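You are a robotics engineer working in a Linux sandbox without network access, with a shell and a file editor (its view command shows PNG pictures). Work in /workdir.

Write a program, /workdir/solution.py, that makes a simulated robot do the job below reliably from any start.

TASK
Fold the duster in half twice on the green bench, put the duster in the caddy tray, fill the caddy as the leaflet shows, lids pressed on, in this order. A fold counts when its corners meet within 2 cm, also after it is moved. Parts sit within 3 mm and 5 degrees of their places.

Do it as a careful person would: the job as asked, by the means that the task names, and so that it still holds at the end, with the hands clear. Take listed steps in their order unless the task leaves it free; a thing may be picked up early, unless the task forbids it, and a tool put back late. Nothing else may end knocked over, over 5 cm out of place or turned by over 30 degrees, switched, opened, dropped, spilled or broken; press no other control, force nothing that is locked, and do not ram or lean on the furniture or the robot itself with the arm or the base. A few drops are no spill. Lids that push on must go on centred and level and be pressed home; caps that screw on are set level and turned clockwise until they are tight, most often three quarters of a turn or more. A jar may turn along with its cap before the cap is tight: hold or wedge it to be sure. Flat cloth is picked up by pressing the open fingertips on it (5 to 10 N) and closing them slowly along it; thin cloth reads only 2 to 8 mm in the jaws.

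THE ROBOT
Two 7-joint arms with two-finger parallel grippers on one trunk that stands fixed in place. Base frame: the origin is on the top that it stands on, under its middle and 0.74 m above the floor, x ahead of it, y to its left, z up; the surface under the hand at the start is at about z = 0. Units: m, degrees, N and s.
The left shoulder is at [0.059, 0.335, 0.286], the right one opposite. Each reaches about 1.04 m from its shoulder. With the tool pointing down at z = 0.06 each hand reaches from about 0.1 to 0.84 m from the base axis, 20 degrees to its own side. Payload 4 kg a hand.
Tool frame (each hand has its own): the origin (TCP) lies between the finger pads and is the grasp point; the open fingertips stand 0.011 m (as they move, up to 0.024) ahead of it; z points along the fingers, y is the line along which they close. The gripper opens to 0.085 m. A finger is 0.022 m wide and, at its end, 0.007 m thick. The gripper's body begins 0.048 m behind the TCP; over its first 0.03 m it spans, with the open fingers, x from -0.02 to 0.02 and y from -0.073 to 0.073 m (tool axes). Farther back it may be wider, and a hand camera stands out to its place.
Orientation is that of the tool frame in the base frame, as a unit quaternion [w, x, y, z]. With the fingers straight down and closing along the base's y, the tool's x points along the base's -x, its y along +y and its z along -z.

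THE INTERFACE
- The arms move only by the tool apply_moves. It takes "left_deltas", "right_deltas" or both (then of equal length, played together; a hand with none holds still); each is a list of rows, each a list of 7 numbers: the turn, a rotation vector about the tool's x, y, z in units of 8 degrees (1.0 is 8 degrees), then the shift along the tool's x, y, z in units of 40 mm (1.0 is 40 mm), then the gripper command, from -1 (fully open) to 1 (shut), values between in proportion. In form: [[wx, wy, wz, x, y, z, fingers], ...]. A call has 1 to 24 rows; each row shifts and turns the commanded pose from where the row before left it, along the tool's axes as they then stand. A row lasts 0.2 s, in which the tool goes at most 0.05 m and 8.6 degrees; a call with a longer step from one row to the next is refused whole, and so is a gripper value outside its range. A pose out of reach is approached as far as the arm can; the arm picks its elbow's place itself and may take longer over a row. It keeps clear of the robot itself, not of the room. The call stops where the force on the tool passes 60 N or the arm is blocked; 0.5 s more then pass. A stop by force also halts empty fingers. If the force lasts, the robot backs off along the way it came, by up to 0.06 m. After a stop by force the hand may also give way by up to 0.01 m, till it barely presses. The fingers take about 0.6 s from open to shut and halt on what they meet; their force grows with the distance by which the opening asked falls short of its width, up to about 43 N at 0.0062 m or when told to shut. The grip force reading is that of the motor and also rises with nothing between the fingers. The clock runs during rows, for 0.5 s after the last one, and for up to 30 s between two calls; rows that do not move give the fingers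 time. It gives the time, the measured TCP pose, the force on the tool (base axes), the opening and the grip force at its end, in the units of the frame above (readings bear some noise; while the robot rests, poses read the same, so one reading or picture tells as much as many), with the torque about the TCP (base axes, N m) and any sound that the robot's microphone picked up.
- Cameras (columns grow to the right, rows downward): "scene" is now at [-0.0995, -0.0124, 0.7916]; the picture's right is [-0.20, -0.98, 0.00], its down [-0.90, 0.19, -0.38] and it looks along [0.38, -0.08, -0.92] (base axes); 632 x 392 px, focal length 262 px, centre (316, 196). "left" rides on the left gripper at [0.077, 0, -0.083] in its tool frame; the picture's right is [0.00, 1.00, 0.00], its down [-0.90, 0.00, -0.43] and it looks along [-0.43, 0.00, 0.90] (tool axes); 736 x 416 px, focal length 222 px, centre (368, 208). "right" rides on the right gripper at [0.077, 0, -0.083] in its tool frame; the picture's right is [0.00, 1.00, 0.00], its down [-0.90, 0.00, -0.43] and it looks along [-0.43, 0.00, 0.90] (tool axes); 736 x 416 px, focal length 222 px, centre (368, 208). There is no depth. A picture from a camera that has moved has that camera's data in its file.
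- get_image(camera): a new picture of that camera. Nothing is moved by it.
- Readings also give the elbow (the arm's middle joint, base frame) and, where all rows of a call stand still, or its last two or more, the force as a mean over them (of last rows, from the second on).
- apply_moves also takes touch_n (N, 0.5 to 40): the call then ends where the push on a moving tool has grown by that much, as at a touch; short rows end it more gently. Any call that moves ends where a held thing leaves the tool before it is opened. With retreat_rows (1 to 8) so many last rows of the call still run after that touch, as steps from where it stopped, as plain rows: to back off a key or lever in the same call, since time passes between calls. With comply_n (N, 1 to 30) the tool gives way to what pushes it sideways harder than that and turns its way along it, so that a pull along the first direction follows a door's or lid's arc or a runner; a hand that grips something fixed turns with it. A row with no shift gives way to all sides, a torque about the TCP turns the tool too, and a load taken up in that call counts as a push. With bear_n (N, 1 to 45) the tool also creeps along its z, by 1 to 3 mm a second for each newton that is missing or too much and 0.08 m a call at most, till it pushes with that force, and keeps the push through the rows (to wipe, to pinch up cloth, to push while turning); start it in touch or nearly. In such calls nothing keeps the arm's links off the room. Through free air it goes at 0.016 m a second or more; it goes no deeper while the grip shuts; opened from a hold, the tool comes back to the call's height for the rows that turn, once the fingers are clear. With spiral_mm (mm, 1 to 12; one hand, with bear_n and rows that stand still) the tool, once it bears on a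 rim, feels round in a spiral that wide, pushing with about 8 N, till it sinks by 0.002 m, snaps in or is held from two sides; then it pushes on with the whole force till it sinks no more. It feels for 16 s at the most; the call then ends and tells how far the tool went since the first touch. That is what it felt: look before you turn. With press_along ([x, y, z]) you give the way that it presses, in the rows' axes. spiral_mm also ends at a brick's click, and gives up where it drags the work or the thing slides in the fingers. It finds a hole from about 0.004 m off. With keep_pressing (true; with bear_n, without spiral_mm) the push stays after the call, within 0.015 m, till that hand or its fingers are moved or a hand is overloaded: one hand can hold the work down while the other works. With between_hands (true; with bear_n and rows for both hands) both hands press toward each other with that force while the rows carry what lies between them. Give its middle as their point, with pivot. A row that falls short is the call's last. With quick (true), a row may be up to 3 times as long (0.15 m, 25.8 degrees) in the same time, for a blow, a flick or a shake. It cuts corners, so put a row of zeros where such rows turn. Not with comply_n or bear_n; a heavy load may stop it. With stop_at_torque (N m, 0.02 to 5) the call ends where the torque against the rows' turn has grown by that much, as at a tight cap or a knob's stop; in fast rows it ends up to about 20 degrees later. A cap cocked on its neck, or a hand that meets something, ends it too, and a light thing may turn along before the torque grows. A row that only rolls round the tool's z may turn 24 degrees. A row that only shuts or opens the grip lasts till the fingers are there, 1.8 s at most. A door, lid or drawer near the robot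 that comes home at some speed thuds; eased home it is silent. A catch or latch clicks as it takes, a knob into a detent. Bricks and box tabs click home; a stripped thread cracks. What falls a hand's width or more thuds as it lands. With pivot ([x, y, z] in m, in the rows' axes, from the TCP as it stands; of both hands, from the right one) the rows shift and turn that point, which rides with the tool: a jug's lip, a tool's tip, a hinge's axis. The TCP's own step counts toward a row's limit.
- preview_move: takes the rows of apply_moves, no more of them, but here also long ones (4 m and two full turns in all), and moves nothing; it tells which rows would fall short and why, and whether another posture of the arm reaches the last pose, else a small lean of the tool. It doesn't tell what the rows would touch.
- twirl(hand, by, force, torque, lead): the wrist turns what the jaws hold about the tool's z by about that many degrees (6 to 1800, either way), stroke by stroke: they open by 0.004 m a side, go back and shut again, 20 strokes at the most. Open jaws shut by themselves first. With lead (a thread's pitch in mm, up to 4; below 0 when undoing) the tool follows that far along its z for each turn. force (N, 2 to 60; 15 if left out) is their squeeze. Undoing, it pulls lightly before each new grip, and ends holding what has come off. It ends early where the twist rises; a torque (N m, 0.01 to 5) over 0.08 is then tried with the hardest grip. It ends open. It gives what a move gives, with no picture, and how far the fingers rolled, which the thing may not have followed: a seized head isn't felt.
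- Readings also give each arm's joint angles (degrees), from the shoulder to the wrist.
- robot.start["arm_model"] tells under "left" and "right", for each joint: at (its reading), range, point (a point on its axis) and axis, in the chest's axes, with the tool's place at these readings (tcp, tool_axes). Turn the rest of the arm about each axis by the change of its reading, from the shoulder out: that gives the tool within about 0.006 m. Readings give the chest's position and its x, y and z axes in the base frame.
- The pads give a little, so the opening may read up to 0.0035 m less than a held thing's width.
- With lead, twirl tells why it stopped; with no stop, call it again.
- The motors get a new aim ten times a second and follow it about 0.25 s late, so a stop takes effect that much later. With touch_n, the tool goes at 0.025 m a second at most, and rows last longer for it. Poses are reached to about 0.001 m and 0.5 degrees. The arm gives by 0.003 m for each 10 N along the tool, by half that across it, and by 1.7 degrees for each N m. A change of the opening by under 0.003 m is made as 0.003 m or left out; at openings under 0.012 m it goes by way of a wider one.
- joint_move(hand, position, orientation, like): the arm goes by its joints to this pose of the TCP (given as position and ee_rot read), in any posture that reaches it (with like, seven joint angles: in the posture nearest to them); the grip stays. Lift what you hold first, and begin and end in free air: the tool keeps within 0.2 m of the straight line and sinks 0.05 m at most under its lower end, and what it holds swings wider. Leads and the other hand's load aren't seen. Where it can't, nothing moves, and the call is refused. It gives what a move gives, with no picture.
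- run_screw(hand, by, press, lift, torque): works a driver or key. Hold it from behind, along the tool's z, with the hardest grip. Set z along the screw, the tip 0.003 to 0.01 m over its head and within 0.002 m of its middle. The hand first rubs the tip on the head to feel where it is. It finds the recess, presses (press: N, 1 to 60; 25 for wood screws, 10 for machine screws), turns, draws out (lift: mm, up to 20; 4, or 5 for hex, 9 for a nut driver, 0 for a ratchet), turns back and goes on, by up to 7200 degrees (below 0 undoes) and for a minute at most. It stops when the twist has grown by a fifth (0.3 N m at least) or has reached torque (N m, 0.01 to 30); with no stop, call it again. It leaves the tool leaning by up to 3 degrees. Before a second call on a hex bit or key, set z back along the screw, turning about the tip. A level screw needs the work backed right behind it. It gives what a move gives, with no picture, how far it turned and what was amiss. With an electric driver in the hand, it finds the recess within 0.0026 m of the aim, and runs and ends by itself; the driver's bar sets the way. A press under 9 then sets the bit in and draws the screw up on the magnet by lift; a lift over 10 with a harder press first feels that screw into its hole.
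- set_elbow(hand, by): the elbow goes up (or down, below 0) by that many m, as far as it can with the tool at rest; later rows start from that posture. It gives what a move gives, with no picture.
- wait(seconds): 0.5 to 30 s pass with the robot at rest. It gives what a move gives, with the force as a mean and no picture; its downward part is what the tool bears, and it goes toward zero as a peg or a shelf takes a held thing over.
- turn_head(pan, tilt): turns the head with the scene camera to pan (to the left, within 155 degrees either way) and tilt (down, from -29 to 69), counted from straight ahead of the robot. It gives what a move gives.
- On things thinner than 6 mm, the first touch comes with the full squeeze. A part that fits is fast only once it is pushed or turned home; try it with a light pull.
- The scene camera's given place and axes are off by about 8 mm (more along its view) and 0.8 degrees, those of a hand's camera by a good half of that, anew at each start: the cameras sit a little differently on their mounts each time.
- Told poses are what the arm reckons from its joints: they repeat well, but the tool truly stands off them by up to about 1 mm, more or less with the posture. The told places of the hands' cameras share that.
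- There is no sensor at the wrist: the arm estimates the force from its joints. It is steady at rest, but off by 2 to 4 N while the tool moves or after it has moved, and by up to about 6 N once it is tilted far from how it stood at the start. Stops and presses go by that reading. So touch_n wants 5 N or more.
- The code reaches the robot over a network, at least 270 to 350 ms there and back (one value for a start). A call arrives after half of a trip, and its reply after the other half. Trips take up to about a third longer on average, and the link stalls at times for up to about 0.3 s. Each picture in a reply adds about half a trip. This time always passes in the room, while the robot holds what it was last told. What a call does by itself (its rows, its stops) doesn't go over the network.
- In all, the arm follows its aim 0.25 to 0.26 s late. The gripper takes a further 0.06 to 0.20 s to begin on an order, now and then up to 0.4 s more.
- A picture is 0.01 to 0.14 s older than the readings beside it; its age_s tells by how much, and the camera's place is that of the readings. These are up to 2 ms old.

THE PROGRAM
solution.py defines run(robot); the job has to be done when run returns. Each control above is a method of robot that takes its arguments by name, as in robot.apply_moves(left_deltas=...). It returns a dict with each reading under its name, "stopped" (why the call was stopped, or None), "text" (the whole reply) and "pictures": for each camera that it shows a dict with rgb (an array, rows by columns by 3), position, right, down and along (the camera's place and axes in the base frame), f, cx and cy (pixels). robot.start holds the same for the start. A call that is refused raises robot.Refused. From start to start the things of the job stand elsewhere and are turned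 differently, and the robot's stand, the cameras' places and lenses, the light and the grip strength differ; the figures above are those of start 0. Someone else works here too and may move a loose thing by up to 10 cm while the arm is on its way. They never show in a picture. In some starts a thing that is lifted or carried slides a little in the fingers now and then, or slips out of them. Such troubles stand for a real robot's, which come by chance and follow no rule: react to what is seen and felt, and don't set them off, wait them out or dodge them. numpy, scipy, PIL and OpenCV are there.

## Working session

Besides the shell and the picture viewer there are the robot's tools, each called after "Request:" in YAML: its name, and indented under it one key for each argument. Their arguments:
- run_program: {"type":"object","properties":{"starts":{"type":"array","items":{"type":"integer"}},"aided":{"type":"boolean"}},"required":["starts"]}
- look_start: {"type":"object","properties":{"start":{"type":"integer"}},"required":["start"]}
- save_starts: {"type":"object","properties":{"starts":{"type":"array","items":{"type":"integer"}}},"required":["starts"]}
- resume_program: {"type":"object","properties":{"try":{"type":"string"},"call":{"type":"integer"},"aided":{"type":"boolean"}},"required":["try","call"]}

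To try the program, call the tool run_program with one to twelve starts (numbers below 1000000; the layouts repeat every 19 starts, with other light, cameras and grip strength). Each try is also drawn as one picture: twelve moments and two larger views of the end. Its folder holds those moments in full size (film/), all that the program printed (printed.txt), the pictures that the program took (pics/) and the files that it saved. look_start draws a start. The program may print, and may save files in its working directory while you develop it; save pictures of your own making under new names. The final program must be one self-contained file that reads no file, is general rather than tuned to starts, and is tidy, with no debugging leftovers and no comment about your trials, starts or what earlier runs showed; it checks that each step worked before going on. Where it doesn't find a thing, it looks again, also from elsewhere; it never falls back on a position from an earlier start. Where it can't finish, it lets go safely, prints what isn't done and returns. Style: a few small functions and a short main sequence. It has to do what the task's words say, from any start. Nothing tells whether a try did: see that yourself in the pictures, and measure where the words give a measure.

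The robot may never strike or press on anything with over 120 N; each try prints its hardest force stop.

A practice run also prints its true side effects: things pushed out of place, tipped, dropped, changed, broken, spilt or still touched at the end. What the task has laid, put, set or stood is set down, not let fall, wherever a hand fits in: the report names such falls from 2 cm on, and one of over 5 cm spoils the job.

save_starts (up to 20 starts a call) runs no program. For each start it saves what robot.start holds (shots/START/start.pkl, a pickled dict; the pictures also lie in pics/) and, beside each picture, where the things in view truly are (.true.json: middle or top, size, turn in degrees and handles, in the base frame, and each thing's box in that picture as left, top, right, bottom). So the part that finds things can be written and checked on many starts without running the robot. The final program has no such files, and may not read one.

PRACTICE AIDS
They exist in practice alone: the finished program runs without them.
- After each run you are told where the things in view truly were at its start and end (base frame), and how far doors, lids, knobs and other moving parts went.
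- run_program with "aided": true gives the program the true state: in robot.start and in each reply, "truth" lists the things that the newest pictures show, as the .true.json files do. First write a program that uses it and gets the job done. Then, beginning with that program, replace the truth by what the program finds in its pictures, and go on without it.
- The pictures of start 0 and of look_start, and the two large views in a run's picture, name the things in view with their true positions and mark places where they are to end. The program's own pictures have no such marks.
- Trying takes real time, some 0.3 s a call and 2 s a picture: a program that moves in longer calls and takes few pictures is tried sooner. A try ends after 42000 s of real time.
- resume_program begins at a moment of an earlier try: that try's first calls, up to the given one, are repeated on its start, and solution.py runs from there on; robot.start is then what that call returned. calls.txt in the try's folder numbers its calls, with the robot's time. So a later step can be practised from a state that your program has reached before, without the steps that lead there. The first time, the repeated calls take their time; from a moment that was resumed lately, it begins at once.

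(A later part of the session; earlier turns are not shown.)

```bash
cd /workdir && cat src/30_rig.py src/40_see.py
```

```text
class Rig:
    """The robot with what it knows of its surroundings: it plans, moves and looks."""

    def __init__(self, robot):
        self.robot, self.state = robot, robot.start
        self.arms = {h: Arm(robot.start["arm_model"][h], robot.start["chest position"]) for h in HANDS}
        self.opening = dict.fromkeys(HANDS, FULL_OPEN)      # the opening last asked for
        self.load = dict.fromkeys(HANDS, np.zeros((0, 4)))  # balls round what each hand carries
        self.mount = {}                                     # corrections before and after a camera's told place
        self.white = {}                                     # each camera's white balance
        self.board, self.caddy = np.eye(4), np.eye(4)
        self.parts = []

    def tool(self, hand):
        w, x, y, z = self.state[hand + "_ee_rot"]
        return pose(self.state[hand + "_position"], Rotation.from_quat([x, y, z, w]).as_matrix())

    def joints(self, hand):
        return np.radians(self.state[hand + "_joint angles"])

    def width(self, hand):
        return self.state[hand + "_grip_width"]

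    def force(self, hand):
        return np.array(self.state[hand + "_wrist_force"])

    # planning

    def body(self, hand, q):
        tool, points, _ = self.arms[hand].forward(q)
        grip = hand_balls(max(self.opening[hand], self.width(hand)))
        return arm_balls(points[:, [1, 3, 5]], tool, np.vstack([grip, self.load[hand]]))

    def gaps(self, centres, radii):
        """Smallest gap from sets of balls to the room and the loose things."""
        distances = [room_distance(centres, self.board[:3, 3])]
        for part in self.parts:
            if part.frame is not None:
                distances.append(part.shape.solids[0].distance(apply(inv(part.frame), centres)))
        return (np.min(distances, axis=0) - radii).min(axis=-1)

    def own_gaps(self, centres, radii):
        """Smallest gap from an arm to both shoulder columns and to itself."""
        columns = np.array([self.arms[h].points[1] - Z * z for h in HANDS for z in np.arange(0, 0.29, 0.04)])
        return np.minimum(ball_gap(centres[:, 11:], radii[11:], columns, np.full(len(columns), 0.056)),
                          ball_gap(centres[:, 21:], radii[21:], centres[:, :7], radii[:7] - 0.005))

    def clearance(self, hand, q, alone=False):
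        """Smallest gap to the room, the loose things and the robot itself, per posture."""
        centres, radii = self.body(hand, q)
        gaps = [self.gaps(centres, radii), self.own_gaps(centres, radii)]
        if not alone:
            other = HANDS[hand == "left"]
            gaps.append(ball_gap(centres, radii + 0.01, *self.body(other, self.joints(other)[None])))
        return np.min(gaps, axis=0)

    def stance(self, tips, yaws, leans, square=False):
        """Poses that put shut fingertips on given points, leaning as little off the wish as reach and room allow.

        Square hands keep both fingertips level. Also gives the worst shortfall, in metres."""
        hands, shut = list(tips), hand_balls(0.02)[hand_balls(0.02)[:, 2] < -0.015]
        wish = np.array([(leans[h], 0.0) for h in hands])

        def poses(tilts):
            axes = [downward(yaws[h], *tilt) for h, tilt in zip(hands, tilts.reshape(-1, 2) * [1, not square])]
            return [pose(tips[h] - r[:, 2] * fingertip(0), r) for h, r in zip(hands, axes)]

        def shortfalls(tilts):
            bodies, short = [], []
            for hand, tool in zip(hands, poses(tilts)):
                joints = self.arms[hand].elbow_up(tool[None])
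                centres, radii = arm_balls(joints, tool[None], shut)
                span = norm(joints[0, 2] - joints[0, 0])
                room = (room_distance(centres[0], self.board[:3, 3]) - radii).min()
                short += [span - 0.68, 0.28 - span, 0.012 - room]
                bodies += [centres, radii]
            return np.maximum(short + ([0.03 - ball_gap(*bodies)[0]] if len(hands) > 1 else []), 0)

        tilts = optimize.least_squares(lambda t: np.r_[t - wish.ravel(), 5000 * shortfalls(t)], wish.ravel(), max_nfev=40).x
        return dict(zip(hands, poses(tilts))), shortfalls(tilts).max()

    def follow(self, hand, q, rows, gap, alone=False):
        """Trace rows from each posture; gives the postures on the way and the joint slack (below 0: no good)."""
        arm, trace = self.arms[hand], [q]
        first, slack = self.clearance(hand, q, alone), np.full(len(q), 90.0)
        for row, frame in enumerate(rows[1:]):
            q, live = q.copy(), slack >= 0
            if live.any():
                moved, reached = arm.solve(frame, q[live], 6)
                clear = self.clearance(hand, moved, alone) > np.minimum(gap, first[live] + 0.003 * (row - 1))
                fine = reached & clear & (np.abs(moved - q[live]).max(axis=1) < 0.45)
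                slack[live] = np.where(fine, np.minimum(slack[live], arm.slack(moved)), -1)
                q[live] = moved
            trace.append(q)
        return np.stack(trace, axis=1), slack

    def traces(self, hand, rows, alone=False):
        """The ways in which the arm can play these rows, best first, and their merits."""
        arm, q = self.arms[hand], self.arms[hand].postures(rows[0])
        q = q[(arm.slack(q) > 0) & (self.clearance(hand, q, alone) > 0.002)] if len(q) else q
        if len(q) == 0:
            return q, []
        trace, slack = self.follow(hand, q, rows, -0.002, alone)
        merit = np.minimum(slack, 20) + 40 * arm.forward(q)[1][:, 3, 2] - 3 * np.abs(q - self.joints(hand)).max(axis=1)
        order = [i for i in np.argsort(-merit) if slack[i] > 0]
        return trace[order], merit[order]

    def straight_route(self, hand, frames):
        """Straight moves that bring the hand to the first pose in a posture fit for the others, if there are any."""
        here, q = self.tool(hand), self.joints(hand)[None]
        for top in (0, 0.1, 0.135, 0.17, 0.22):
            route = [*(shifted(f, Z * max(top - f[2, 3], 0)) for f in (here, frames[0])), frames[0]]
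            trace, slack = self.follow(hand, q, rough_rows([here, *route])[0], 0.012)
            if slack[0] > 0 and self.follow(hand, trace[:, -1], rough_rows(frames)[0], -0.002)[1][0] > 2:
                return route
        return None

    def paired_postures(self, paths):
        """Postures from which both arms can play their paths together without meeting."""
        options = [self.traces(h, rows, alone=True) for h, rows in zip(HANDS, rough_rows(*(paths[h] for h in HANDS)))]
        bodies = [[self.body(h, trace[::2]) for trace in traces[:20]] for h, (traces, _) in zip(HANDS, options)]
        best, chosen = -np.inf, None
        for (i, left), (j, right) in itertools.product(*map(enumerate, bodies)):
            merit = options[0][1][i] + options[1][1][j]
            if merit + 30 > best and (gap := ball_gap(*left, *right).min()) > 0.012 and merit + min(500 * gap, 30) > best:
                best, chosen = merit + min(500 * gap, 30), {"left": options[0][0][i, 0], "right": options[1][0][j, 0]}
        return chosen

    def swing_route(self, hand, goals):
        """Postures, joined by clear joint moves, that end in one of the goal postures."""
        arm, q, rng = self.arms[hand], self.joints(hand), np.random.default_rng(1)
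        gaps = [self.clearance(hand, p[None])[0] for p in (q, goals[0])]

        def clear(a, b):
            path = np.linspace(a, b, 3 + int(np.abs(b - a).max() / 0.06))
            away = np.minimum(np.abs(path - q).max(axis=1), np.abs(path[:, None] - np.array(goals)).max(axis=2).min(axis=1))
            return (self.clearance(hand, path) > np.minimum(0.025, min(gaps) - 0.004 + 0.1 * away)).all()

        for goal in goals[:8]:
            if clear(q, goal):
                return [goal]
        for attempt in range(400):
            goal = goals[attempt % min(4, len(goals))]
            raised = (q + goal) / 2 + np.radians([0, -15, 0, -10, 0, 0, 0])
            vias = [np.clip(raised + side * (goal - q) + rng.normal(0, 0.15 + attempt / 500, 7), arm.low + 0.2, arm.high - 0.2)
                    for side in ([0] if attempt < 100 else [-0.4, 0.4])]
            if all(clear(a, b) for a, b in zip([q, *vias], [*vias, goal])):
                return [*vias, goal]
        return None

    # moving

    def command(self, hand):
        return 1 - 2 * self.opening[hand] / FULL_OPEN

    def play(self, rows, **options):
        """Run rows, and make sure that nothing but a touch that was asked for cut them short."""
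        for first in range(0, len(next(iter(rows.values()))), 24):
            self.state = self.robot.apply_moves(
                **{h + "_deltas": np.asarray(r, float)[first:first + 24].tolist() for h, r in rows.items()}, **options)
            stop = self.state["stopped"] or next((f"{k}: {v}" for k, v in self.state.items() if "out of reach" in k), None)
            if stop and "touch_n" in options and "as much as was asked" in stop:
                return True
            if stop:
                raise Trouble(stop)
        return False

    def glide(self, paths, speed=0.15, spin=30, **options):
        """Move hands together along straight legs, starting and ending gently. Tells whether a touch ended it."""
        frames = spaced([np.array([self.tool(h), *p]) for h, p in paths.items()], speed, spin, ease="touch_n" not in options)
        rows = {}
        for hand, path in zip(paths, frames):
            steps = inv(path[:-1]) @ path[1:]
            rows[hand] = np.c_[Rotation.from_matrix(steps[:, :3, :3]).as_rotvec(degrees=True) / 8, steps[:, :3, 3] / 0.04,
                               np.full(len(steps), self.command(hand))]
        return self.play(rows, **options)

    def jaws(self, openings, rows=1, **options):
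        """Bring the fingers to these openings, spread over so many rows."""
        moves = {}
        for hand, opening in openings.items():
            before = 1 - 2 * min(self.width(hand), FULL_OPEN) / FULL_OPEN
            self.opening[hand] = opening
            moves[hand] = np.c_[np.zeros((rows, 6)), np.linspace(before, self.command(hand), rows + 1)[1:].clip(-1, 1)]
        self.play(moves, **options)

    def swing(self, hand, goal):
        """Go to a posture by the joints, in pieces short enough to stay near the straight line."""
        q = self.joints(hand)
        tools = self.arms[hand].forward(np.linspace(q, goal, 15))[0]
        line = np.linspace(tools[0, :3, 3], tools[-1, :3, 3], 15)
        if norm(tools[:, :3, 3] - line).max() > 0.14 or tools[:, 2, 3].min() < line[:, 2].min() - 0.035:
            self.swing(hand, (q + goal) / 2)
            return self.swing(hand, goal)
        x, y, z, w = Rotation.from_matrix(tools[-1, :3, :3]).as_quat().tolist()
        try:
            self.state = self.robot.joint_move(hand=hand, position=tools[-1, :3, 3].tolist(), orientation=[w, x, y, z],
                                               like=np.degrees(goal).tolist())
        except self.robot.Refused as refusal:
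            raise Trouble(f"joint move refused: {refusal}") from None
        if self.state["stopped"]:
            raise Trouble(self.state["stopped"])

    def assume(self, hand, goals, frame):
        """Go by the joints to one of these postures for a pose. Tells whether there was a clear way."""
        route = self.swing_route(hand, goals) if len(goals) else None
        for q in route or []:
            self.swing(hand, q)
        if route:
            self.settle(hand, frame, 0.002)
        return bool(route)

    def travel(self, hand, *frames, speed=0.2):
        """Go through free air to the first pose, in a posture from which straight moves lead through the others."""
        if route := self.straight_route(hand, frames):
            self.glide({hand: route}, speed, 40)
        elif not self.assume(hand, [t[0] for t in self.traces(hand, rough_rows(frames)[0])[0]], frames[0]):
            raise Trouble(f"the {hand} arm has no clear way to {frames[0][:3, 3].round(2)}")

    def line_up(self, paths):
        """Bring one hand or both to the start of their paths."""
        if len(paths) == 1:
            return self.travel(*paths, *next(iter(paths.values())))
        goals = self.paired_postures(paths)
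        if not goals or not all(self.assume(h, [goals[h]], paths[h][0]) for h in HANDS):
            raise Trouble("the arms cannot work together there")

    def settle(self, hand, frame, within=0.0005):
        """Take out what is left of the error after a move."""
        for _ in range(3):
            error = inv(self.tool(hand)) @ frame
            if norm(error[:3, 3]) < within and Rotation.from_matrix(error[:3, :3]).magnitude() < 12 * within:
                return
            self.glide({hand: [frame]}, 0.05, 15)


# ---------------------------------------------------------------- pictures

# Shades as seen against the grey board: log brightness, log red/green, log green/blue, then the spread of each.
SHADES = [("green", (-0.60, -0.16, 0.14), (0.35, 0.05, 0.045)),
          ("grey", (0.05, 0.00, 0.00), (0.28, 0.02, 0.02)),
          ("cream", (-0.08, 0.035, 0.08), (0.30, 0.02, 0.03)),
          ("wood", (-0.18, 0.21, 0.39), (0.28, 0.04, 0.07)), ("wood", (-0.85, 0.26, 0.45), (0.30, 0.04, 0.07)),
          ("amber", (-0.62, 0.31, 0.90), (0.28, 0.04, 0.20)), ("amber", (-0.55, 0.27, 0.60), (0.28, 0.04, 0.10)),
          ("yellow", (-0.15, 0.20, 1.00), (0.35, 0.05, 0.25)),
          ("blue", (-0.66, -0.38, -0.30), (0.30, 0.13, 0.08)),
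          ("red", (-0.80, 0.82, 0.12), (0.30, 0.16, 0.08)),
          ("brown", (-0.90, 0.34, 0.25), (0.32, 0.07, 0.07)), ("brown", (-0.45, 0.24, 0.10), (0.22, 0.06, 0.05)),
          ("brown", (-0.02, 0.11, 0.02), (0.20, 0.035, 0.025)),
          ("black", (-1.25, 0.03, 0.02), (0.35, 0.035, 0.045)), ("black", (-1.90, 0.13, 0.13), (0.45, 0.06, 0.07)),
          ("black", (-0.55, 0.015, -0.025), (0.25, 0.02, 0.02))]
METAL, GOLD = "grey or cream", "yellow or amber or wood or cream"
COLOURS = [*dict.fromkeys(name for name, _, _ in SHADES), METAL, GOLD, "amber or cream", "blue or cream", "cream or cream"]


@dataclass
class Picture:
    """One camera picture, white-balanced, with the camera's place."""
    rgb: np.ndarray
    camera: np.ndarray
    focal: float
    centre: np.ndarray
    free: np.ndarray    # pixels that the robot's own hands do not cover

    def project(self, points):
        local = (np.asarray(points) - self.camera[:3, 3]) @ self.camera[:3, :3]
        return local[..., :2] / np.maximum(local[..., 2:], 1e-3) * self.focal + self.centre

    def rays(self, pixels):
        flat = (np.asarray(pixels) - self.centre) / self.focal
        return unit(np.concatenate([flat, np.ones_like(flat[..., :1])], axis=-1) @ self.camera[:3, :3].T)

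    def on_level(self, pixels, height):
        rays = self.rays(pixels)
        return self.camera[:3, 3] + rays * (height - self.camera[2, 3]) / np.minimum(rays[..., 2:], -1e-3)

    def cells(self, pixels):
        """Row and column indices; what falls outside lands on the border, which is never free."""
        return tuple((pixels[..., 1 - k] + 0.5).clip(0, self.free.shape[k] - 1).astype(int) for k in (0, 1))

    @cached_property
    def tones(self):
        logs = np.log(cv2.GaussianBlur(self.rgb, (0, 0), 0.7) + 0.04)
        return logs @ np.float32([[1 / 3, 1, 0], [1 / 3, -1, 1], [1 / 3, 0, -1]])

    @cached_property
    def chances(self):
        """How likely each pixel is to have each of the colours."""
        likely = np.array([(1 + np.square(self.tones - np.float32(mean)) @ np.float32(spread) ** -2 / 8) ** -6
                           for _, mean, spread in SHADES])
        belongs = np.float32([[name in colour for name, _, _ in SHADES] for colour in COLOURS])
        return np.tensordot(belongs, likely / (likely.sum(axis=0) + 1e-4), 1)

    def chance(self, *colours):
        return sum(self.chances[COLOURS.index(colour)] for colour in colours)


def sample(image, pixels):
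    """Image values at pixel places of any shape; 0 outside the image."""
    pixels = np.asarray(pixels, np.float32)
    flat = pixels.reshape(-1, 2)
    padded = np.r_[flat, np.zeros((512 - len(flat) % 512, 2), np.float32)].reshape(-1, 512, 2)
    values = cv2.remap(image.astype(np.float32, copy=False), padded, None, cv2.INTER_LINEAR)
    return values.reshape(-1, *image.shape[2:])[:len(flat)].reshape(*pixels.shape[:-1], *image.shape[2:])


def blobs(mask, smallest=1):
    """Connected parts of a mask, largest first."""
    count, labels, stats, _ = cv2.connectedComponentsWithStats(mask.astype(np.uint8))
    areas = stats[:, cv2.CC_STAT_AREA]
    return [labels == i for i in sorted(range(1, count), key=lambda i: -areas[i]) if areas[i] >= smallest]


def grown(mask, by):
    disc = cv2.getStructuringElement(cv2.MORPH_ELLIPSE, (2 * abs(by) + 1,) * 2)
    return (cv2.dilate if by > 0 else cv2.erode)(mask.astype(np.uint8), disc) > 0


def white_of(rgb):
    """What the grey board would look like, judged by the green bench."""
    smooth = cv2.blur(rgb, (5, 5)).reshape(-1, 3) + 1
    green = smooth[(smooth[:, 1] / np.sqrt(smooth[:, 0] * smooth[:, 2]) > 1.12) & (smooth[:, 1] > 0.97 * smooth[:, 0])]
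    if len(green) < 3000:
        raise Trouble("the green bench is not in view")
    return np.float32(np.median(green / green[:, 1:2], axis=0) * np.percentile(green[:, 1], 65) / (0.53, 0.63, 0.545))


def hand_hulls(opening):
    """Corner points of the convex pieces of a gripper, in its tool frame."""
    half, tip = opening / 2, fingertip(opening)
    pad = [(x, y, z) for x in (-0.012, 0.012) for y, z in
           ((half - 0.001, tip + 0.001), (half + 0.009, tip + 0.001), (half - 0.001, tip - 0.04), (half + 0.016, tip - 0.04))]
    link = [(x, y, z) for x in (-0.02, 0.02) for y, z in
            ((half + 0.001, tip - 0.04), (half + 0.03, tip - 0.044), (half / 2 + 0.052, -0.07), (0.005, -0.07))]
    palm = list(itertools.product((-0.02, 0.038), (-0.036, 0.036), (-0.085, -0.058)))
    return [np.array(piece) * [1, side, 1] for piece in (pad, link, palm) for side in (1, -1)]


def picture_of(rig, camera, shot):
    rgb = shot["rgb"].astype(np.float32)
    if camera not in rig.white:
        rig.white[camera] = white_of(rgb)
    axes = Rotation.from_matrix(np.transpose([shot["right"], shot["down"], shot["along"]])).as_matrix()
    before, after = rig.mount.get(camera, (np.eye(4), np.eye(4)))
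    picture = Picture(rgb / rig.white[camera], before @ pose(shot["position"], axes) @ after, shot["f"],
                      np.array([shot["cx"], shot["cy"]]) - 0.5, np.pad(np.ones(np.subtract(rgb.shape[:2], 4), np.uint8), 2))
    for hand in HANDS:
        for piece in hand_hulls(rig.width(hand)):
            corners = apply(rig.tool(hand), piece)
            if hand == camera or ((corners - picture.camera[:3, 3]) @ axes[:, 2]).min() > 0.01:
                cv2.fillConvexPoly(picture.free, cv2.convexHull(picture.project(corners).clip(-9000, 9000).astype(np.int32)), 0)
    return picture


def look(rig, camera):
    return picture_of(rig, camera, rig.robot.get_image(camera=camera)["pictures"][camera])
```

```bash
cd /workdir && cat src/45_shape.py src/50_caddy.py
```

```text
# ---------------------------------------------------------------- shapes, and fitting them to pictures

class Solid:
    """A profile (radius, height in mm, colour up to the next ring) swept round a rectangular core."""

    def __init__(self, profile, core=(0, 0), at=(0, 0, 0)):
        self.radii, self.heights = np.array([ring[:2] for ring in profile]).T / 1000
        self.colours = np.array([COLOURS.index(ring[2]) for ring in profile[:-1]])
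        self.borders = np.diff([COLOURS.index(ring[2].split()[0]) for ring in profile[:-1]]) != 0
        self.core, self.at = np.array(core) / 1000, np.array(at) / 1000
        base, outward = [], []
        for quarter, signs in enumerate(((1, 1), (-1, 1), (-1, -1), (1, -1))):
            corner, arc = np.r_[self.core * signs, 0], np.arange(5, 90, 10) if self.radii.max() > 0.001 else (1, 89)
            side = np.r_[self.core * (-signs[1], signs[0]), 0] - corner
            shares = np.linspace(0.03, 0.97, int(np.ceil(np.sqrt(norm(side)) * 45)))
            base += [corner] * len(arc) + [corner + share * side for share in shares]
            outward += [heading(90 * quarter + a) for a in [*arc, *[90] * len(shares)]]
        self.outward, self.round = np.array(outward), np.cross(Z, outward)
        self.rings = (self.at + np.array(base) * (self.radii > 0)[:, None, None]
                      + self.radii[:, None, None] * self.outward + self.heights[:, None, None] * Z)
        self.slopes = np.diff(self.rings, axis=0)
        self.normals = unit(np.cross(self.round, self.slopes))

    def distance(self, points):
        p = points - self.at
        q = np.abs(p[..., :2]) - self.core
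        side = norm(np.maximum(q, 0)) + np.minimum(q.max(axis=-1), 0) - np.interp(p[..., 2], self.heights[1:-1], self.radii[1:-1])
        end = np.maximum(self.heights[0] - p[..., 2], p[..., 2] - self.heights[-1])
        return np.hypot(np.maximum(side, 0), np.maximum(end, 0)) + np.minimum(np.maximum(side, end), 0)

    def edges(self, eye):
        """Outline and colour borders seen from the eye: points, directions, the way inward and the colour there."""
        facing = ((eye - self.rings[:-1]) * self.normals).sum(axis=-1)
        below, above = facing[:-1] > 0, facing[1:] > 0
        ring, k = np.nonzero((below != above) | below & above & self.borders[:, None])
        band = ring + above[ring, k]
        found = [(self.rings[ring + 1, k], self.round[k],
                  unit(self.slopes[band, k]) * np.where(above[ring, k], 1, -1)[:, None], self.colours[band])]
        after = np.roll(facing, -1, axis=1)
        for band, k in zip(*np.nonzero(facing * after < 0)):
            slope, share = self.slopes[band, k], facing[band, k] / (facing[band, k] - after[band, k])
            count = int(norm(slope) / 0.0025)
            start = self.rings[band, k] * (1 - share) + self.rings[band, (k + 1) % facing.shape[1]] * share
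            found.append((start + ((np.arange(count) + 0.5) / max(count, 1))[:, None] * slope, np.tile(unit(slope), (count, 1)),
                          np.tile(-self.normals[band, k], (count, 1)), np.full(count, self.colours[band])))
        return [np.concatenate(column) for column in zip(*found)]

    def skin(self, count, rng):
        """Points spread evenly over the surface, with their normals and colours."""
        band, k = np.indices(self.slopes.shape[:2]).reshape(2, -1).repeat(16, axis=1)
        share = rng.random((len(band), 1))
        points = self.rings[band, k] + share * self.slopes[band, k]
        after = np.roll(self.rings, -1, axis=1)[band, k] + share * np.roll(self.slopes, -1, axis=1)[band, k]
        area = np.cumsum(norm(np.cross(after - points, self.slopes[band, k])))
        chosen = np.searchsorted(area, (np.arange(count) + 0.5) / count * area[-1])
        return points[chosen], self.normals[band, k][chosen], self.colours[band[chosen]]


class Shape:
    """One or several solids that move as one."""

    def __init__(self, *solids, count=160):
        self.solids, rng = solids, np.random.default_rng(0)
        points, normals, colours = (np.concatenate(c) for c in zip(*(solid.skin(count, rng) for solid in solids)))
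        bare = ~self.holds(points + 0.002 * normals)
        self.points, self.normals, self.colours = points[bare], normals[bare], colours[bare]
        self.hull = np.concatenate([solid.rings[:, ::2].reshape(-1, 3) for solid in solids])

    def holds(self, points):
        return np.any([solid.distance(points) < -0.0004 for solid in self.solids], axis=0)

    def edges(self, eye):
        points, *rest = (np.concatenate(column) for column in zip(*(solid.edges(eye) for solid in self.solids)))
        hidden = self.holds(points + np.geomspace(0.0015, 0.06, 12)[:, None, None] * unit(eye - points)).any(axis=0)
        return [column[~hidden] for column in (points, *rest)]


def likeness(shape, frames, pictures):
    """From -1 to 1 for each pose: how well the colours of the shape agree with the pictures."""
    points, agreed, seen = apply(frames, shape.points), 0, 0
    worth = np.where(shape.colours == COLOURS.index(METAL), 1, 2)    # metal looks like the board, so it proves nothing
    for picture in pictures:
        cells = picture.cells(picture.project(points))
        eyes = np.einsum("nji,nj->ni", frames[:, :3, :3], picture.camera[:3, 3] - frames[:, :3, 3])
        weights = np.maximum(unit(eyes) @ shape.normals.T, 0) * picture.free[cells]
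        agreed += (weights * (worth * picture.chances[(shape.colours, *cells)] - 1)).sum(axis=1)
        seen += weights.sum(axis=1)
    return agreed / (seen + 0.05 * len(shape.points))


def edge_matches(shape, frame, picture, reach):
    """Search across each edge of the shape: its points, the normals and pixels found, and how clear each is."""
    points, along, inward, colours = shape.edges(apply(inv(frame), picture.camera[:3, 3]))
    pixels, ahead, inside = (picture.project(apply(frame, points + 0.001 * v)) for v in (0, along, inward))
    tangents = unit(ahead - pixels)
    normals = tangents[:, ::-1] * [1, -1]
    normals *= np.where(((inside - pixels) * normals).sum(axis=1) > 0, -1, 1)[:, None]
    offsets = np.arange(-reach - 1.5, reach + 1.6, 0.5)
    spots = pixels[:, None] + offsets[:, None] * normals[:, None]
    shades = np.mean([sample(picture.rgb, spots + side * tangents[:, None]) for side in (-1, 0, 1)], axis=0)
    steps = norm(shades[:, 3:] - shades[:, :-3])
    own = picture.chances[(colours[:, None], *picture.cells(spots))]
    clear = steps[:, 1:-1] / (norm(shades[:, 4:-1] + shades[:, 1:-4]) / 2 + 0.3)
    peaks = (steps[:, 1:-1] >= steps[:, :-2]) & (steps[:, 1:-1] > steps[:, 2:])
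    middle = offsets[2:-3] + 0.25
    merit = peaks * np.sqrt(clear) * (0.6 + 0.5 * (own[:, :-5] - own[:, 5:])) * np.exp(-0.5 * (middle / reach) ** 2)
    rows, best = np.arange(len(points)), merit.argmax(axis=1)
    before, top, after = (steps[rows, best + k] for k in range(3))
    found = middle[best] + 0.25 * ((after - before) / np.maximum(2 * top - before - after, 1e-6)).clip(-1, 1)
    weights = (clear[rows, best] / 0.12).clip(0, 1) ** 2 * (merit[rows, best] > 0)
    usable = picture.free[picture.cells(spots[:, [0, len(offsets) // 2, -1]])].all(axis=1)
    return [column[usable] for column in (points, normals, pixels + found[:, None] * normals, weights)]


def nudge(values):
    return pose(values[:3], Rotation.from_rotvec(values[3:6]).as_matrix())


def fit_edges(sightings, arrange, spreads, reaches):
    """Least squares over values with these spreads, for pairs of shape and picture; arrange(values) gives the poses.

    Gives the values and, per pair, how many edge points are borne out and how many were looked for."""
    values, spreads = np.zeros(len(spreads)), np.array(spreads)

    def misses(trial, matches):
        return np.concatenate([((picture.project(apply(frame, points)) - found) * normals).sum(axis=1)
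                               for (_, picture), frame, (points, normals, found, _) in zip(sightings, arrange(trial), matches)])

    for reach in reaches:
        matches = [edge_matches(shape, frame, picture, reach) for (shape, picture), frame in zip(sightings, arrange(values))]
        clarity, miss = np.concatenate([m[3] for m in matches]), misses(values, matches)
        effect = np.transpose([misses(values + 1e-3 * step, matches) - miss for step in np.diag(spreads)]) / 1e-3
        step = np.zeros(len(values))
        for _ in range(4):
            weights = clarity / (1 + ((miss + effect @ step) / (0.25 * reach)) ** 2) / (0.5 * reach) ** 2
            step = -np.linalg.solve(effect.T * weights @ effect + np.eye(len(step)), effect.T * weights @ miss + values / spreads)
        values = values + step * spreads
    borne = np.split(clarity * np.exp(-0.5 * ((miss + effect @ step) / 0.6) ** 2), np.cumsum([len(m[0]) for m in matches])[:-1])
    return values, np.array([(b.sum(), len(b)) for b in borne])


# ---------------------------------------------------------------- the caddy, and the cameras' true places

def block(xs, ys, zs, colour):
    profile = [(0, zs[0], colour), (0.01, zs[0], colour), (0.01, zs[1], colour), (0, zs[1])]
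    return Solid(profile, (np.ptp(xs) / 2, np.ptp(ys) / 2), (np.mean(xs), np.mean(ys), 0))


CADDY = Shape(block((-98, 98), (-22, 180), (12, 40), "wood"), block((-98, 98), (-180, -22), (12, 28), "wood"))
BOARD = Shape(block((-210, 110), (-283, 187), (0, 12), "grey"))
STATION = Shape(*CADDY.solids, *BOARD.solids, block((-270, 125), (-350, 250), (-1, 0), "green"), count=500)
CAMERA = (0.077, 0, -0.083)


def slide(values):
    return nudge(np.r_[values[:2], 0, 0, 0, values[2]])


def find_station(pictures):
    """Rough place of the caddy on its board."""
    frames = np.array([pose((x, y, 0)) for x in np.arange(0.25, 0.6, 0.012) for y in np.arange(-0.4, 0.15, 0.012)])
    scores = likeness(STATION, frames, pictures)
    return frames[scores.argmax()] if scores.max() > 0.15 else None


def calibrate(rig, hand, pictures, tools, doubt):
    """Find how a hand's camera truly sits, from views of the caddy taken with the hand turned different ways."""
    drift = pose(np.mean([apply(tool, CAMERA) - p.camera[:3, 3] for p, tool in zip(pictures, tools)], axis=0))
    shape = Shape(*CADDY.solids, *BOARD.solids)
    values, borne = fit_edges(
        [(shape, p) for p in pictures],
        lambda v: [p.camera @ inv(drift @ p.camera @ nudge(v[3:])) @ rig.caddy @ slide(v) for p in pictures],
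        [doubt, doubt, doubt, 0.005, 0.005, 0.01, 0.008, 0.008, 0.008], (24, 16, 16, 12, 9, 9, 6, 6, 4, 4, 3, 2, 2, 2))
    if borne[:, 0].sum() < 0.45 * borne[:, 1].sum():
        raise Trouble(f"the caddy is not clearly seen by the {hand} hand")
    rig.mount[hand] = drift, nudge(values[3:])
    rig.board = rig.caddy = rig.caddy @ slide(values)
    for picture in pictures:
        picture.camera = drift @ picture.camera @ nudge(values[3:])
```

```bash
cd /workdir && cat src/55_parts.py src/60_plan.py
```

```text
# ---------------------------------------------------------------- the parts, and finding them

@dataclass(eq=False)
class Part:
    """A part with its frame in the middle of its foot, z up when it stands as in the leaflet."""
    name: str
    shape: Shape
    colour: str                 # the colour that gives it away
    home: np.ndarray            # its place on the caddy
    holds: list                 # where the fingers may take it: height and width
    frame: np.ndarray = None    # where it was last seen

    @property
    def height(self):
        return self.shape.solids[0].heights[-1]

    @property
    def round(self):
        return not self.shape.solids[0].core.any()

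    def middle(self, frame):
        return apply(frame, Z * self.height / 2)


def tin(colour, y):
    profile = [(0, 0, METAL), (25, 0, METAL), (25, 27, METAL), (23.4, 27, colour), (0, 27)]
    return Part(colour + " tin", Shape(Solid(profile)), colour, pose((0.003, y, 0.018)), [(0.016, 0.05), (0.022, 0.05)])


def lid(colour, y):
    profile = [(0, 0, colour), (27.5, 0, colour), (27.5, 6.5, colour), (26.3, 8, colour), (20.4, 9.2, GOLD), (18.6, 9.5, colour), (0, 10)]
    return Part(colour + " lid", Shape(Solid(profile)), colour, pose((0.003, y, 0.037)), [(0.005, 0.055)])


def bottle(name, colour, y):
    profile = [(0, 0, colour), (15, 0, colour), (15, 18, colour + " or cream"), (15, 43, colour), (15, 56, colour),
               (8.5, 65, "black"), (9, 65.5, "black"), (9, 82, "black"), (0, 82)]
    return Part(name + " bottle", Shape(Solid(profile)), colour, pose((0.070, y, 0.018)), [(0.044, 0.03)])


def leaflet_parts():
    """The parts in the order of the leaflet's steps, with the places that it shows."""
    knob = [(0, 0, "black"), (15, 0, "black"), (15, 9.5, "red"), (15, 14, "red"), (8, 19, "red"), (8, 27, "red"),
            (11.4, 37, "red"), (10.5, 42, "red"), (7, 46, "red"), (0, 46)]
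    brush = [(0, 0, "black"), (2.5, 0, "black"), (2.5, 17, "brown"), (4.5, 17.1, "brown"), (4.5, 30, "brown"),
             (3.5, 31, "brown"), (0, 31)]
    return [tin("brown", -0.064), tin("black", -0.142), lid("brown", -0.064), lid("black", -0.142),
            bottle("oil", "amber", -0.055), bottle("cleaner", "blue", -0.103), bottle("cream", "cream", -0.151),
            Part("brush", Shape(Solid(brush, core=(35.5, 9.5))), "brown", pose((-0.066, -0.078, 0.018), turn(Z, 90)), [(0.023, 0.028)]),
            Part("knob", Shape(Solid(knob)), "red", pose((-0.066, -0.152, 0.018)), [(0.036, 0.0228)])]


def ground(rig, points):
    """Height of what a loose thing would rest on below these points."""
    heights = np.zeros(points.shape[:-1])
    for shape, frame in ((BOARD, rig.board), (CADDY, rig.caddy)):
        local = apply(inv(frame), points)
        for solid in shape.solids:
            over = (np.abs(local[..., :2] - solid.at[:2]) < solid.core).all(axis=-1)
            heights[over] = min(solid.heights[-1], 0.028)
    return heights


def rested(rig, part, middles, turns):
    """Poses with these turns that touch the ground below these middles."""
    frames = np.tile(np.eye(4), (len(middles), 1, 1))
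    frames[:, :3, :3] = turns.as_matrix()
    frames[:, :3, 3] = middles - frames[:, :3, 2] * part.height / 2
    points = apply(frames, part.shape.hull[::3])
    frames[:, 2, 3] += (ground(rig, points) - points[..., 2]).max(axis=1)
    return frames


def guesses(rig, part, pictures, spot):
    """The two ways to rest near a spot that suit the pictures' colours best."""
    rng, count, best = np.random.default_rng(0), 400, []
    for tilts in ((0, 0, 20), (90, 90, 90, 75, 105, 180)):
        angles = np.c_[rng.uniform(0, 360, count), rng.choice(tilts, count), rng.choice([0, 180] if tilts[0] else range(0, 360, 30), count)]
        frames = rested(rig, part, spot + rng.normal(0, 0.011, (count, 3)), Rotation.from_euler("ZXZ", angles, degrees=True))
        for shift, twist in ((0.005, 0.2), (0.003, 0.13), (0.002, 0.08), (0.001, 0.04), (0, 0)):
            top = frames[np.argsort(-likeness(part.shape, frames, pictures))[:10 if shift > 0.002 else 3]]
            frames = top.repeat(90 // len(top), axis=0)
            frames = np.r_[top, rested(rig, part, frames[:, :3, 3] + frames[:, :3, 2] * part.height / 2 + rng.normal(0, shift, (90, 3)),
                                       Rotation.from_rotvec(rng.normal(0, twist, (90, 3))) * Rotation.from_matrix(frames[:, :3, :3]))]
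        best.append(top[0])
    return best


def refine(part, frame, pictures, spreads=(0.005,) * 3 + (0.2,) * 3, reaches=(5, 4, 3, 3, 2, 2)):
    """Fit a pose to the edges in the pictures. Also gives how well edges and colours then agree, 1 at best."""
    def moved(values):
        return pose(part.middle(frame)) @ nudge(values) @ shifted(frame, -part.middle(frame))

    values, borne = fit_edges([(part.shape, p) for p in pictures], lambda v: [moved(v)] * len(pictures), spreads, reaches)
    colours = (likeness(part.shape, moved(values)[None], pictures)[0] + 1) / 2
    odds = 0.7 if moved(values)[2, 2] < -0.5 else 1    # a bare underside has few edges to get wrong
    return moved(values), odds * colours * borne[:, 0].sum() / (borne[:, 1].sum() + 10)


def spots_of(rig, colour, pictures):
    """Places over the bench that look this colour from all sides."""
    grid = np.stack(np.meshgrid(np.arange(0.06, 0.76, 0.007), np.arange(-0.57, 0.62, 0.007) + rig.board[1, 3], (0.015, 0.025, 0.04)), -1)
    grid = grid.reshape(-1, 3)
    grid = grid[room_distance(grid, rig.board[:3, 3]) > 0.002]
    cells = [p.cells(p.project(grid)) for p in pictures]
    seen = np.array([p.free[c] for p, c in zip(pictures, cells)])
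    votes = (seen * [cv2.blur(p.chance(colour), (5, 5))[c] for p, c in zip(pictures, cells)]).sum(axis=0) / (seen.sum(axis=0) + 0.7)
    spots = []
    while len(spots) < 9 and votes.max() > 0.22:
        near = (norm((grid - grid[votes.argmax()])[:, :2]) < 0.025) & (votes > 0.7 * votes.max())
        spots.append(grid[near].mean(axis=0))
        votes[norm((grid - spots[-1])[:, :2]) < 0.035] = 0
    return spots


def find_parts(rig, parts, pictures, others=()):
    """Set the frames of the parts that the pictures show, and forget those of the rest."""
    spots, found = {colour: spots_of(rig, colour, pictures) for colour in {part.colour for part in parts}}, []
    for part in parts:
        part.frame = None
        frames = np.array([frame for spot in spots[part.colour] for frame in guesses(rig, part, pictures, spot)]).reshape(-1, 4, 4)
        found += [(part, *refine(part, frame, pictures)) for frame in frames[likeness(part.shape, frames, pictures) > -0.25]]
    for part, frame, quality in sorted(found, key=lambda f: -f[2]):
        taken = [other.middle(other.frame) for other in (*parts, *others) if other.frame is not None]
        if part.frame is None and quality > 0.25 and all(norm(part.middle(frame) - middle) > 0.027 for middle in taken):
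            part.frame = frame
    return found


# ---------------------------------------------------------------- planning how to move a part

HAND = "right"


@dataclass
class Move:
    """How a part is to be held (the tool's pose in its frame) and where it is to go."""
    grip: np.ndarray
    width: float
    opening: float
    goal: np.ndarray
    homeward: bool


def backed(tool, by=0.045):
    return shifted(tool, -by * unit(tool[..., :3, 2] - Z))


def fitness(rig, tools, width, opening):
    """Cost of working at these tool poses; infinite where the arm has no room or reach."""
    cost = (angle_between(tools[:, :3, 2], -Z) / 35) ** 2 + 6 * np.abs(tools[:, 2, 1])
    cost[tools[:, 2, 2] > -0.4] = np.inf
    for stand, jaws in ((tools, width), (tools, opening), (backed(tools, 0.02), opening), (backed(tools), opening)):
        live = np.nonzero(np.isfinite(cost))[0]
        joints = rig.arms[HAND].elbow_up(stand[live])
        centres, radii = arm_balls(joints, stand[live], hand_balls(jaws))
        span, room = norm(joints[:, 2] - joints[:, 0]), rig.gaps(centres, radii)
        aside = rig.gaps(centres + 0.012 * Z, radii)
        fine = (span > 0.256) & (span < 0.7) & (room > 0.0008) & (rig.own_gaps(centres, radii) > 0.012)
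        cost[live] += np.where(fine, np.exp(-np.maximum(aside, 0) / 0.005) + 0.3 * np.exp((0.256 - span) / 0.015), np.inf)
    return cost


def grips_of(part):
    """Ways to hold a part with the jaws closing along its y: cost, width and the tool's pose."""
    for (height, width), pitch, (depth, aside) in itertools.product(
            part.holds, (0, 15, 22, 30, 45, 60, 75, 90, 105, 120, 135), ((0.011, 0), (0.007, 0), (0.004, 0), (0.002, 0.005))):
        for sign in (1, -1)[:1 + (pitch > 0)]:
            axes = downward(0, sign * pitch)
            yield 0.008 / depth, width, pose(Z * height - axes @ (sign * aside, 0, fingertip(width) - depth), axes)


def free_spots(rig, part):
    """Level places, clear of other things and handy for the arm, nearest to the part first."""
    spots = apply(rig.board, [(x, y, 0) for x in np.arange(-0.2, 0.2, 0.02) for y in np.arange(-0.5, 0.5, 0.02)])
    spots[:, 2] = ground(rig, spots)
    around = spots[:, None] + [0.05 * heading(a) for a in range(0, 360, 30)]
    reach = norm((spots - rig.arms[HAND].points[1])[:, :2])
    fine = (ground(rig, around) == spots[:, 2:]).all(axis=1) & (spots[:, 2] < 0.02) & (reach > 0.29) & (reach < 0.62)
    fine &= room_distance(spots + 0.12 * Z, rig.board[:3, 3]) > 0.075
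    for other in rig.parts:
        if other is not part and other.frame is not None:
            fine &= norm((spots - other.middle(other.frame))[:, :2]) > 0.085
    spots, chosen = spots[fine], []
    for spot in spots[np.argsort(norm(spots - part.frame[:3, 3]))]:
        if len(chosen) < 4 and all(norm(spot - other) > 0.11 for other in chosen):
            chosen.append(spot)
    return chosen


def goals_of(rig, part):
    """Sets of poses to bring the part to, the most useful first: home, standing, lying."""
    tilt, yaws = angle_between(part.frame[:3, 2], Z), np.arange(0, 360, 30)
    if tilt < 1:
        yield True, np.array([rig.caddy @ part.home @ spun(yaw) for yaw in (yaws if part.round else (0, 180))])
    spots = free_spots(rig, part)
    for tilts in ([0], [70, -70] if part.height < 0.02 else [90, -90])[:1 + (tilt > 45)]:
        turns = Rotation.from_euler("ZY", list(itertools.product(yaws, tilts)), degrees=True)
        for spot in spots:
            yield False, (turns, spot)


def carry_path(rig, part, move, pick):
    """Tool poses from the pick to just over the goal, as low as the hand and its load allow."""
    place, load = move.goal @ move.grip, part.shape.hull[::3]
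    start, end = shifted(pick, 0.015 * Z), shifted(place, (0.025 if move.homeward else 0.015) * Z)
    balls = np.vstack([hand_balls(move.width), np.c_[apply(inv(move.grip), load), np.zeros(len(load))]])
    for top in np.arange(0.03, 0.25, 0.015):
        path = [shifted(f, Z * max(top - f[2, 3], 0)) for f in (start, end)]
        rows = spaced([np.array(path)], 0.05, 25, ease=False)[0]
        if rig.gaps(apply(rows, balls[:, :3]), balls[:, 3]).min() > 0.011:
            break
    return [*path, end]


def options(rig, part):
    """Moves that have room at both ends, the most promising first."""
    if part.round and abs(part.frame[2, 2]) < 0.999:
        part.frame = part.frame @ spun(bearing(part.frame[2, :2]))
    picks, frame = [], part.frame
    for (cost, width, grip), spins in itertools.product(grips_of(part), [range(0, 360, 15)] if part.round else [(0, 180), (90, 270)]):
        if spins[0]:
            cost, width, grip = cost + 5, 0.08, shifted(grip, grip[:3, 2] * (fingertip(width) - fingertip(0.08)))
        opening, tools = min(width + 0.016, FULL_OPEN), np.array([frame @ spun(spin) @ grip for spin in spins])
        if tools[:, 2, 2].min() < -0.4:
            costs = cost + fitness(rig, tools, width, opening)
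            picks += [(costs[i], width, opening, grip, spins[i]) for i in np.argsort(costs)[:4] if np.isfinite(costs[i])]
    picks = sorted(picks, key=lambda p: p[0])[:60]
    for homeward, goals in list(goals_of(rig, part)):
        part.frame, pairs = None, []
        if not homeward:
            goals = rested(rig, part, np.tile(goals[1], (len(goals[0]), 1)), goals[0])
        for cost, width, opening, grip, spin in picks:
            if part.round or (spin % 180 == 0 and goals[0, 2, 2] > 0.9) or (spin % 180 and not homeward):
                places, pick = goals @ grip, frame @ spun(spin) @ grip
                ends = goals @ spun(-spin)
                if not (homeward or part.round):
                    lift = goals[:, 2, 3] - rested(rig, part, part.middle(goals[0]) + 0 * goals[:, :3, 3], Rotation.from_matrix(ends[:, :3, :3]))[:, 2, 3]
                    places, ends = shifted(places, -lift[:, None] * Z), shifted(ends, -lift[:, None] * Z)
                costs = cost + fitness(rig, places, width, opening) + (turned_by(inv(pick) @ places) + turned_by(inv(rig.tool(HAND)) @ pick) / 2) / 120
                pairs += [(costs[i], Move(spun(spin) @ grip, width, opening, ends[i], homeward)) for i in np.argsort(costs)[:2] if np.isfinite(costs[i])]
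        part.frame = frame
        yield [move for _, move in sorted(pairs, key=lambda p: p[0])[:10]]


def plan_move(rig, part):
    """The best move that the arm can play from end to end, with the tool poses on its way."""
    frame, opening = part.frame, rig.opening[HAND]
    for moves in options(rig, part):
        for move in moves:
            frame, pick = part.frame, part.frame @ move.grip
            part.frame, rig.opening[HAND] = None, move.opening
            path = [backed(pick), pick, *carry_path(rig, part, move, pick), move.goal @ move.grip]
            playable = len(rig.traces(HAND, rough_rows(path)[0])[0])
            part.frame, rig.opening[HAND] = frame, opening
            if playable:
                return move, path
    raise Trouble(f"no way to take the {part.name}")
```

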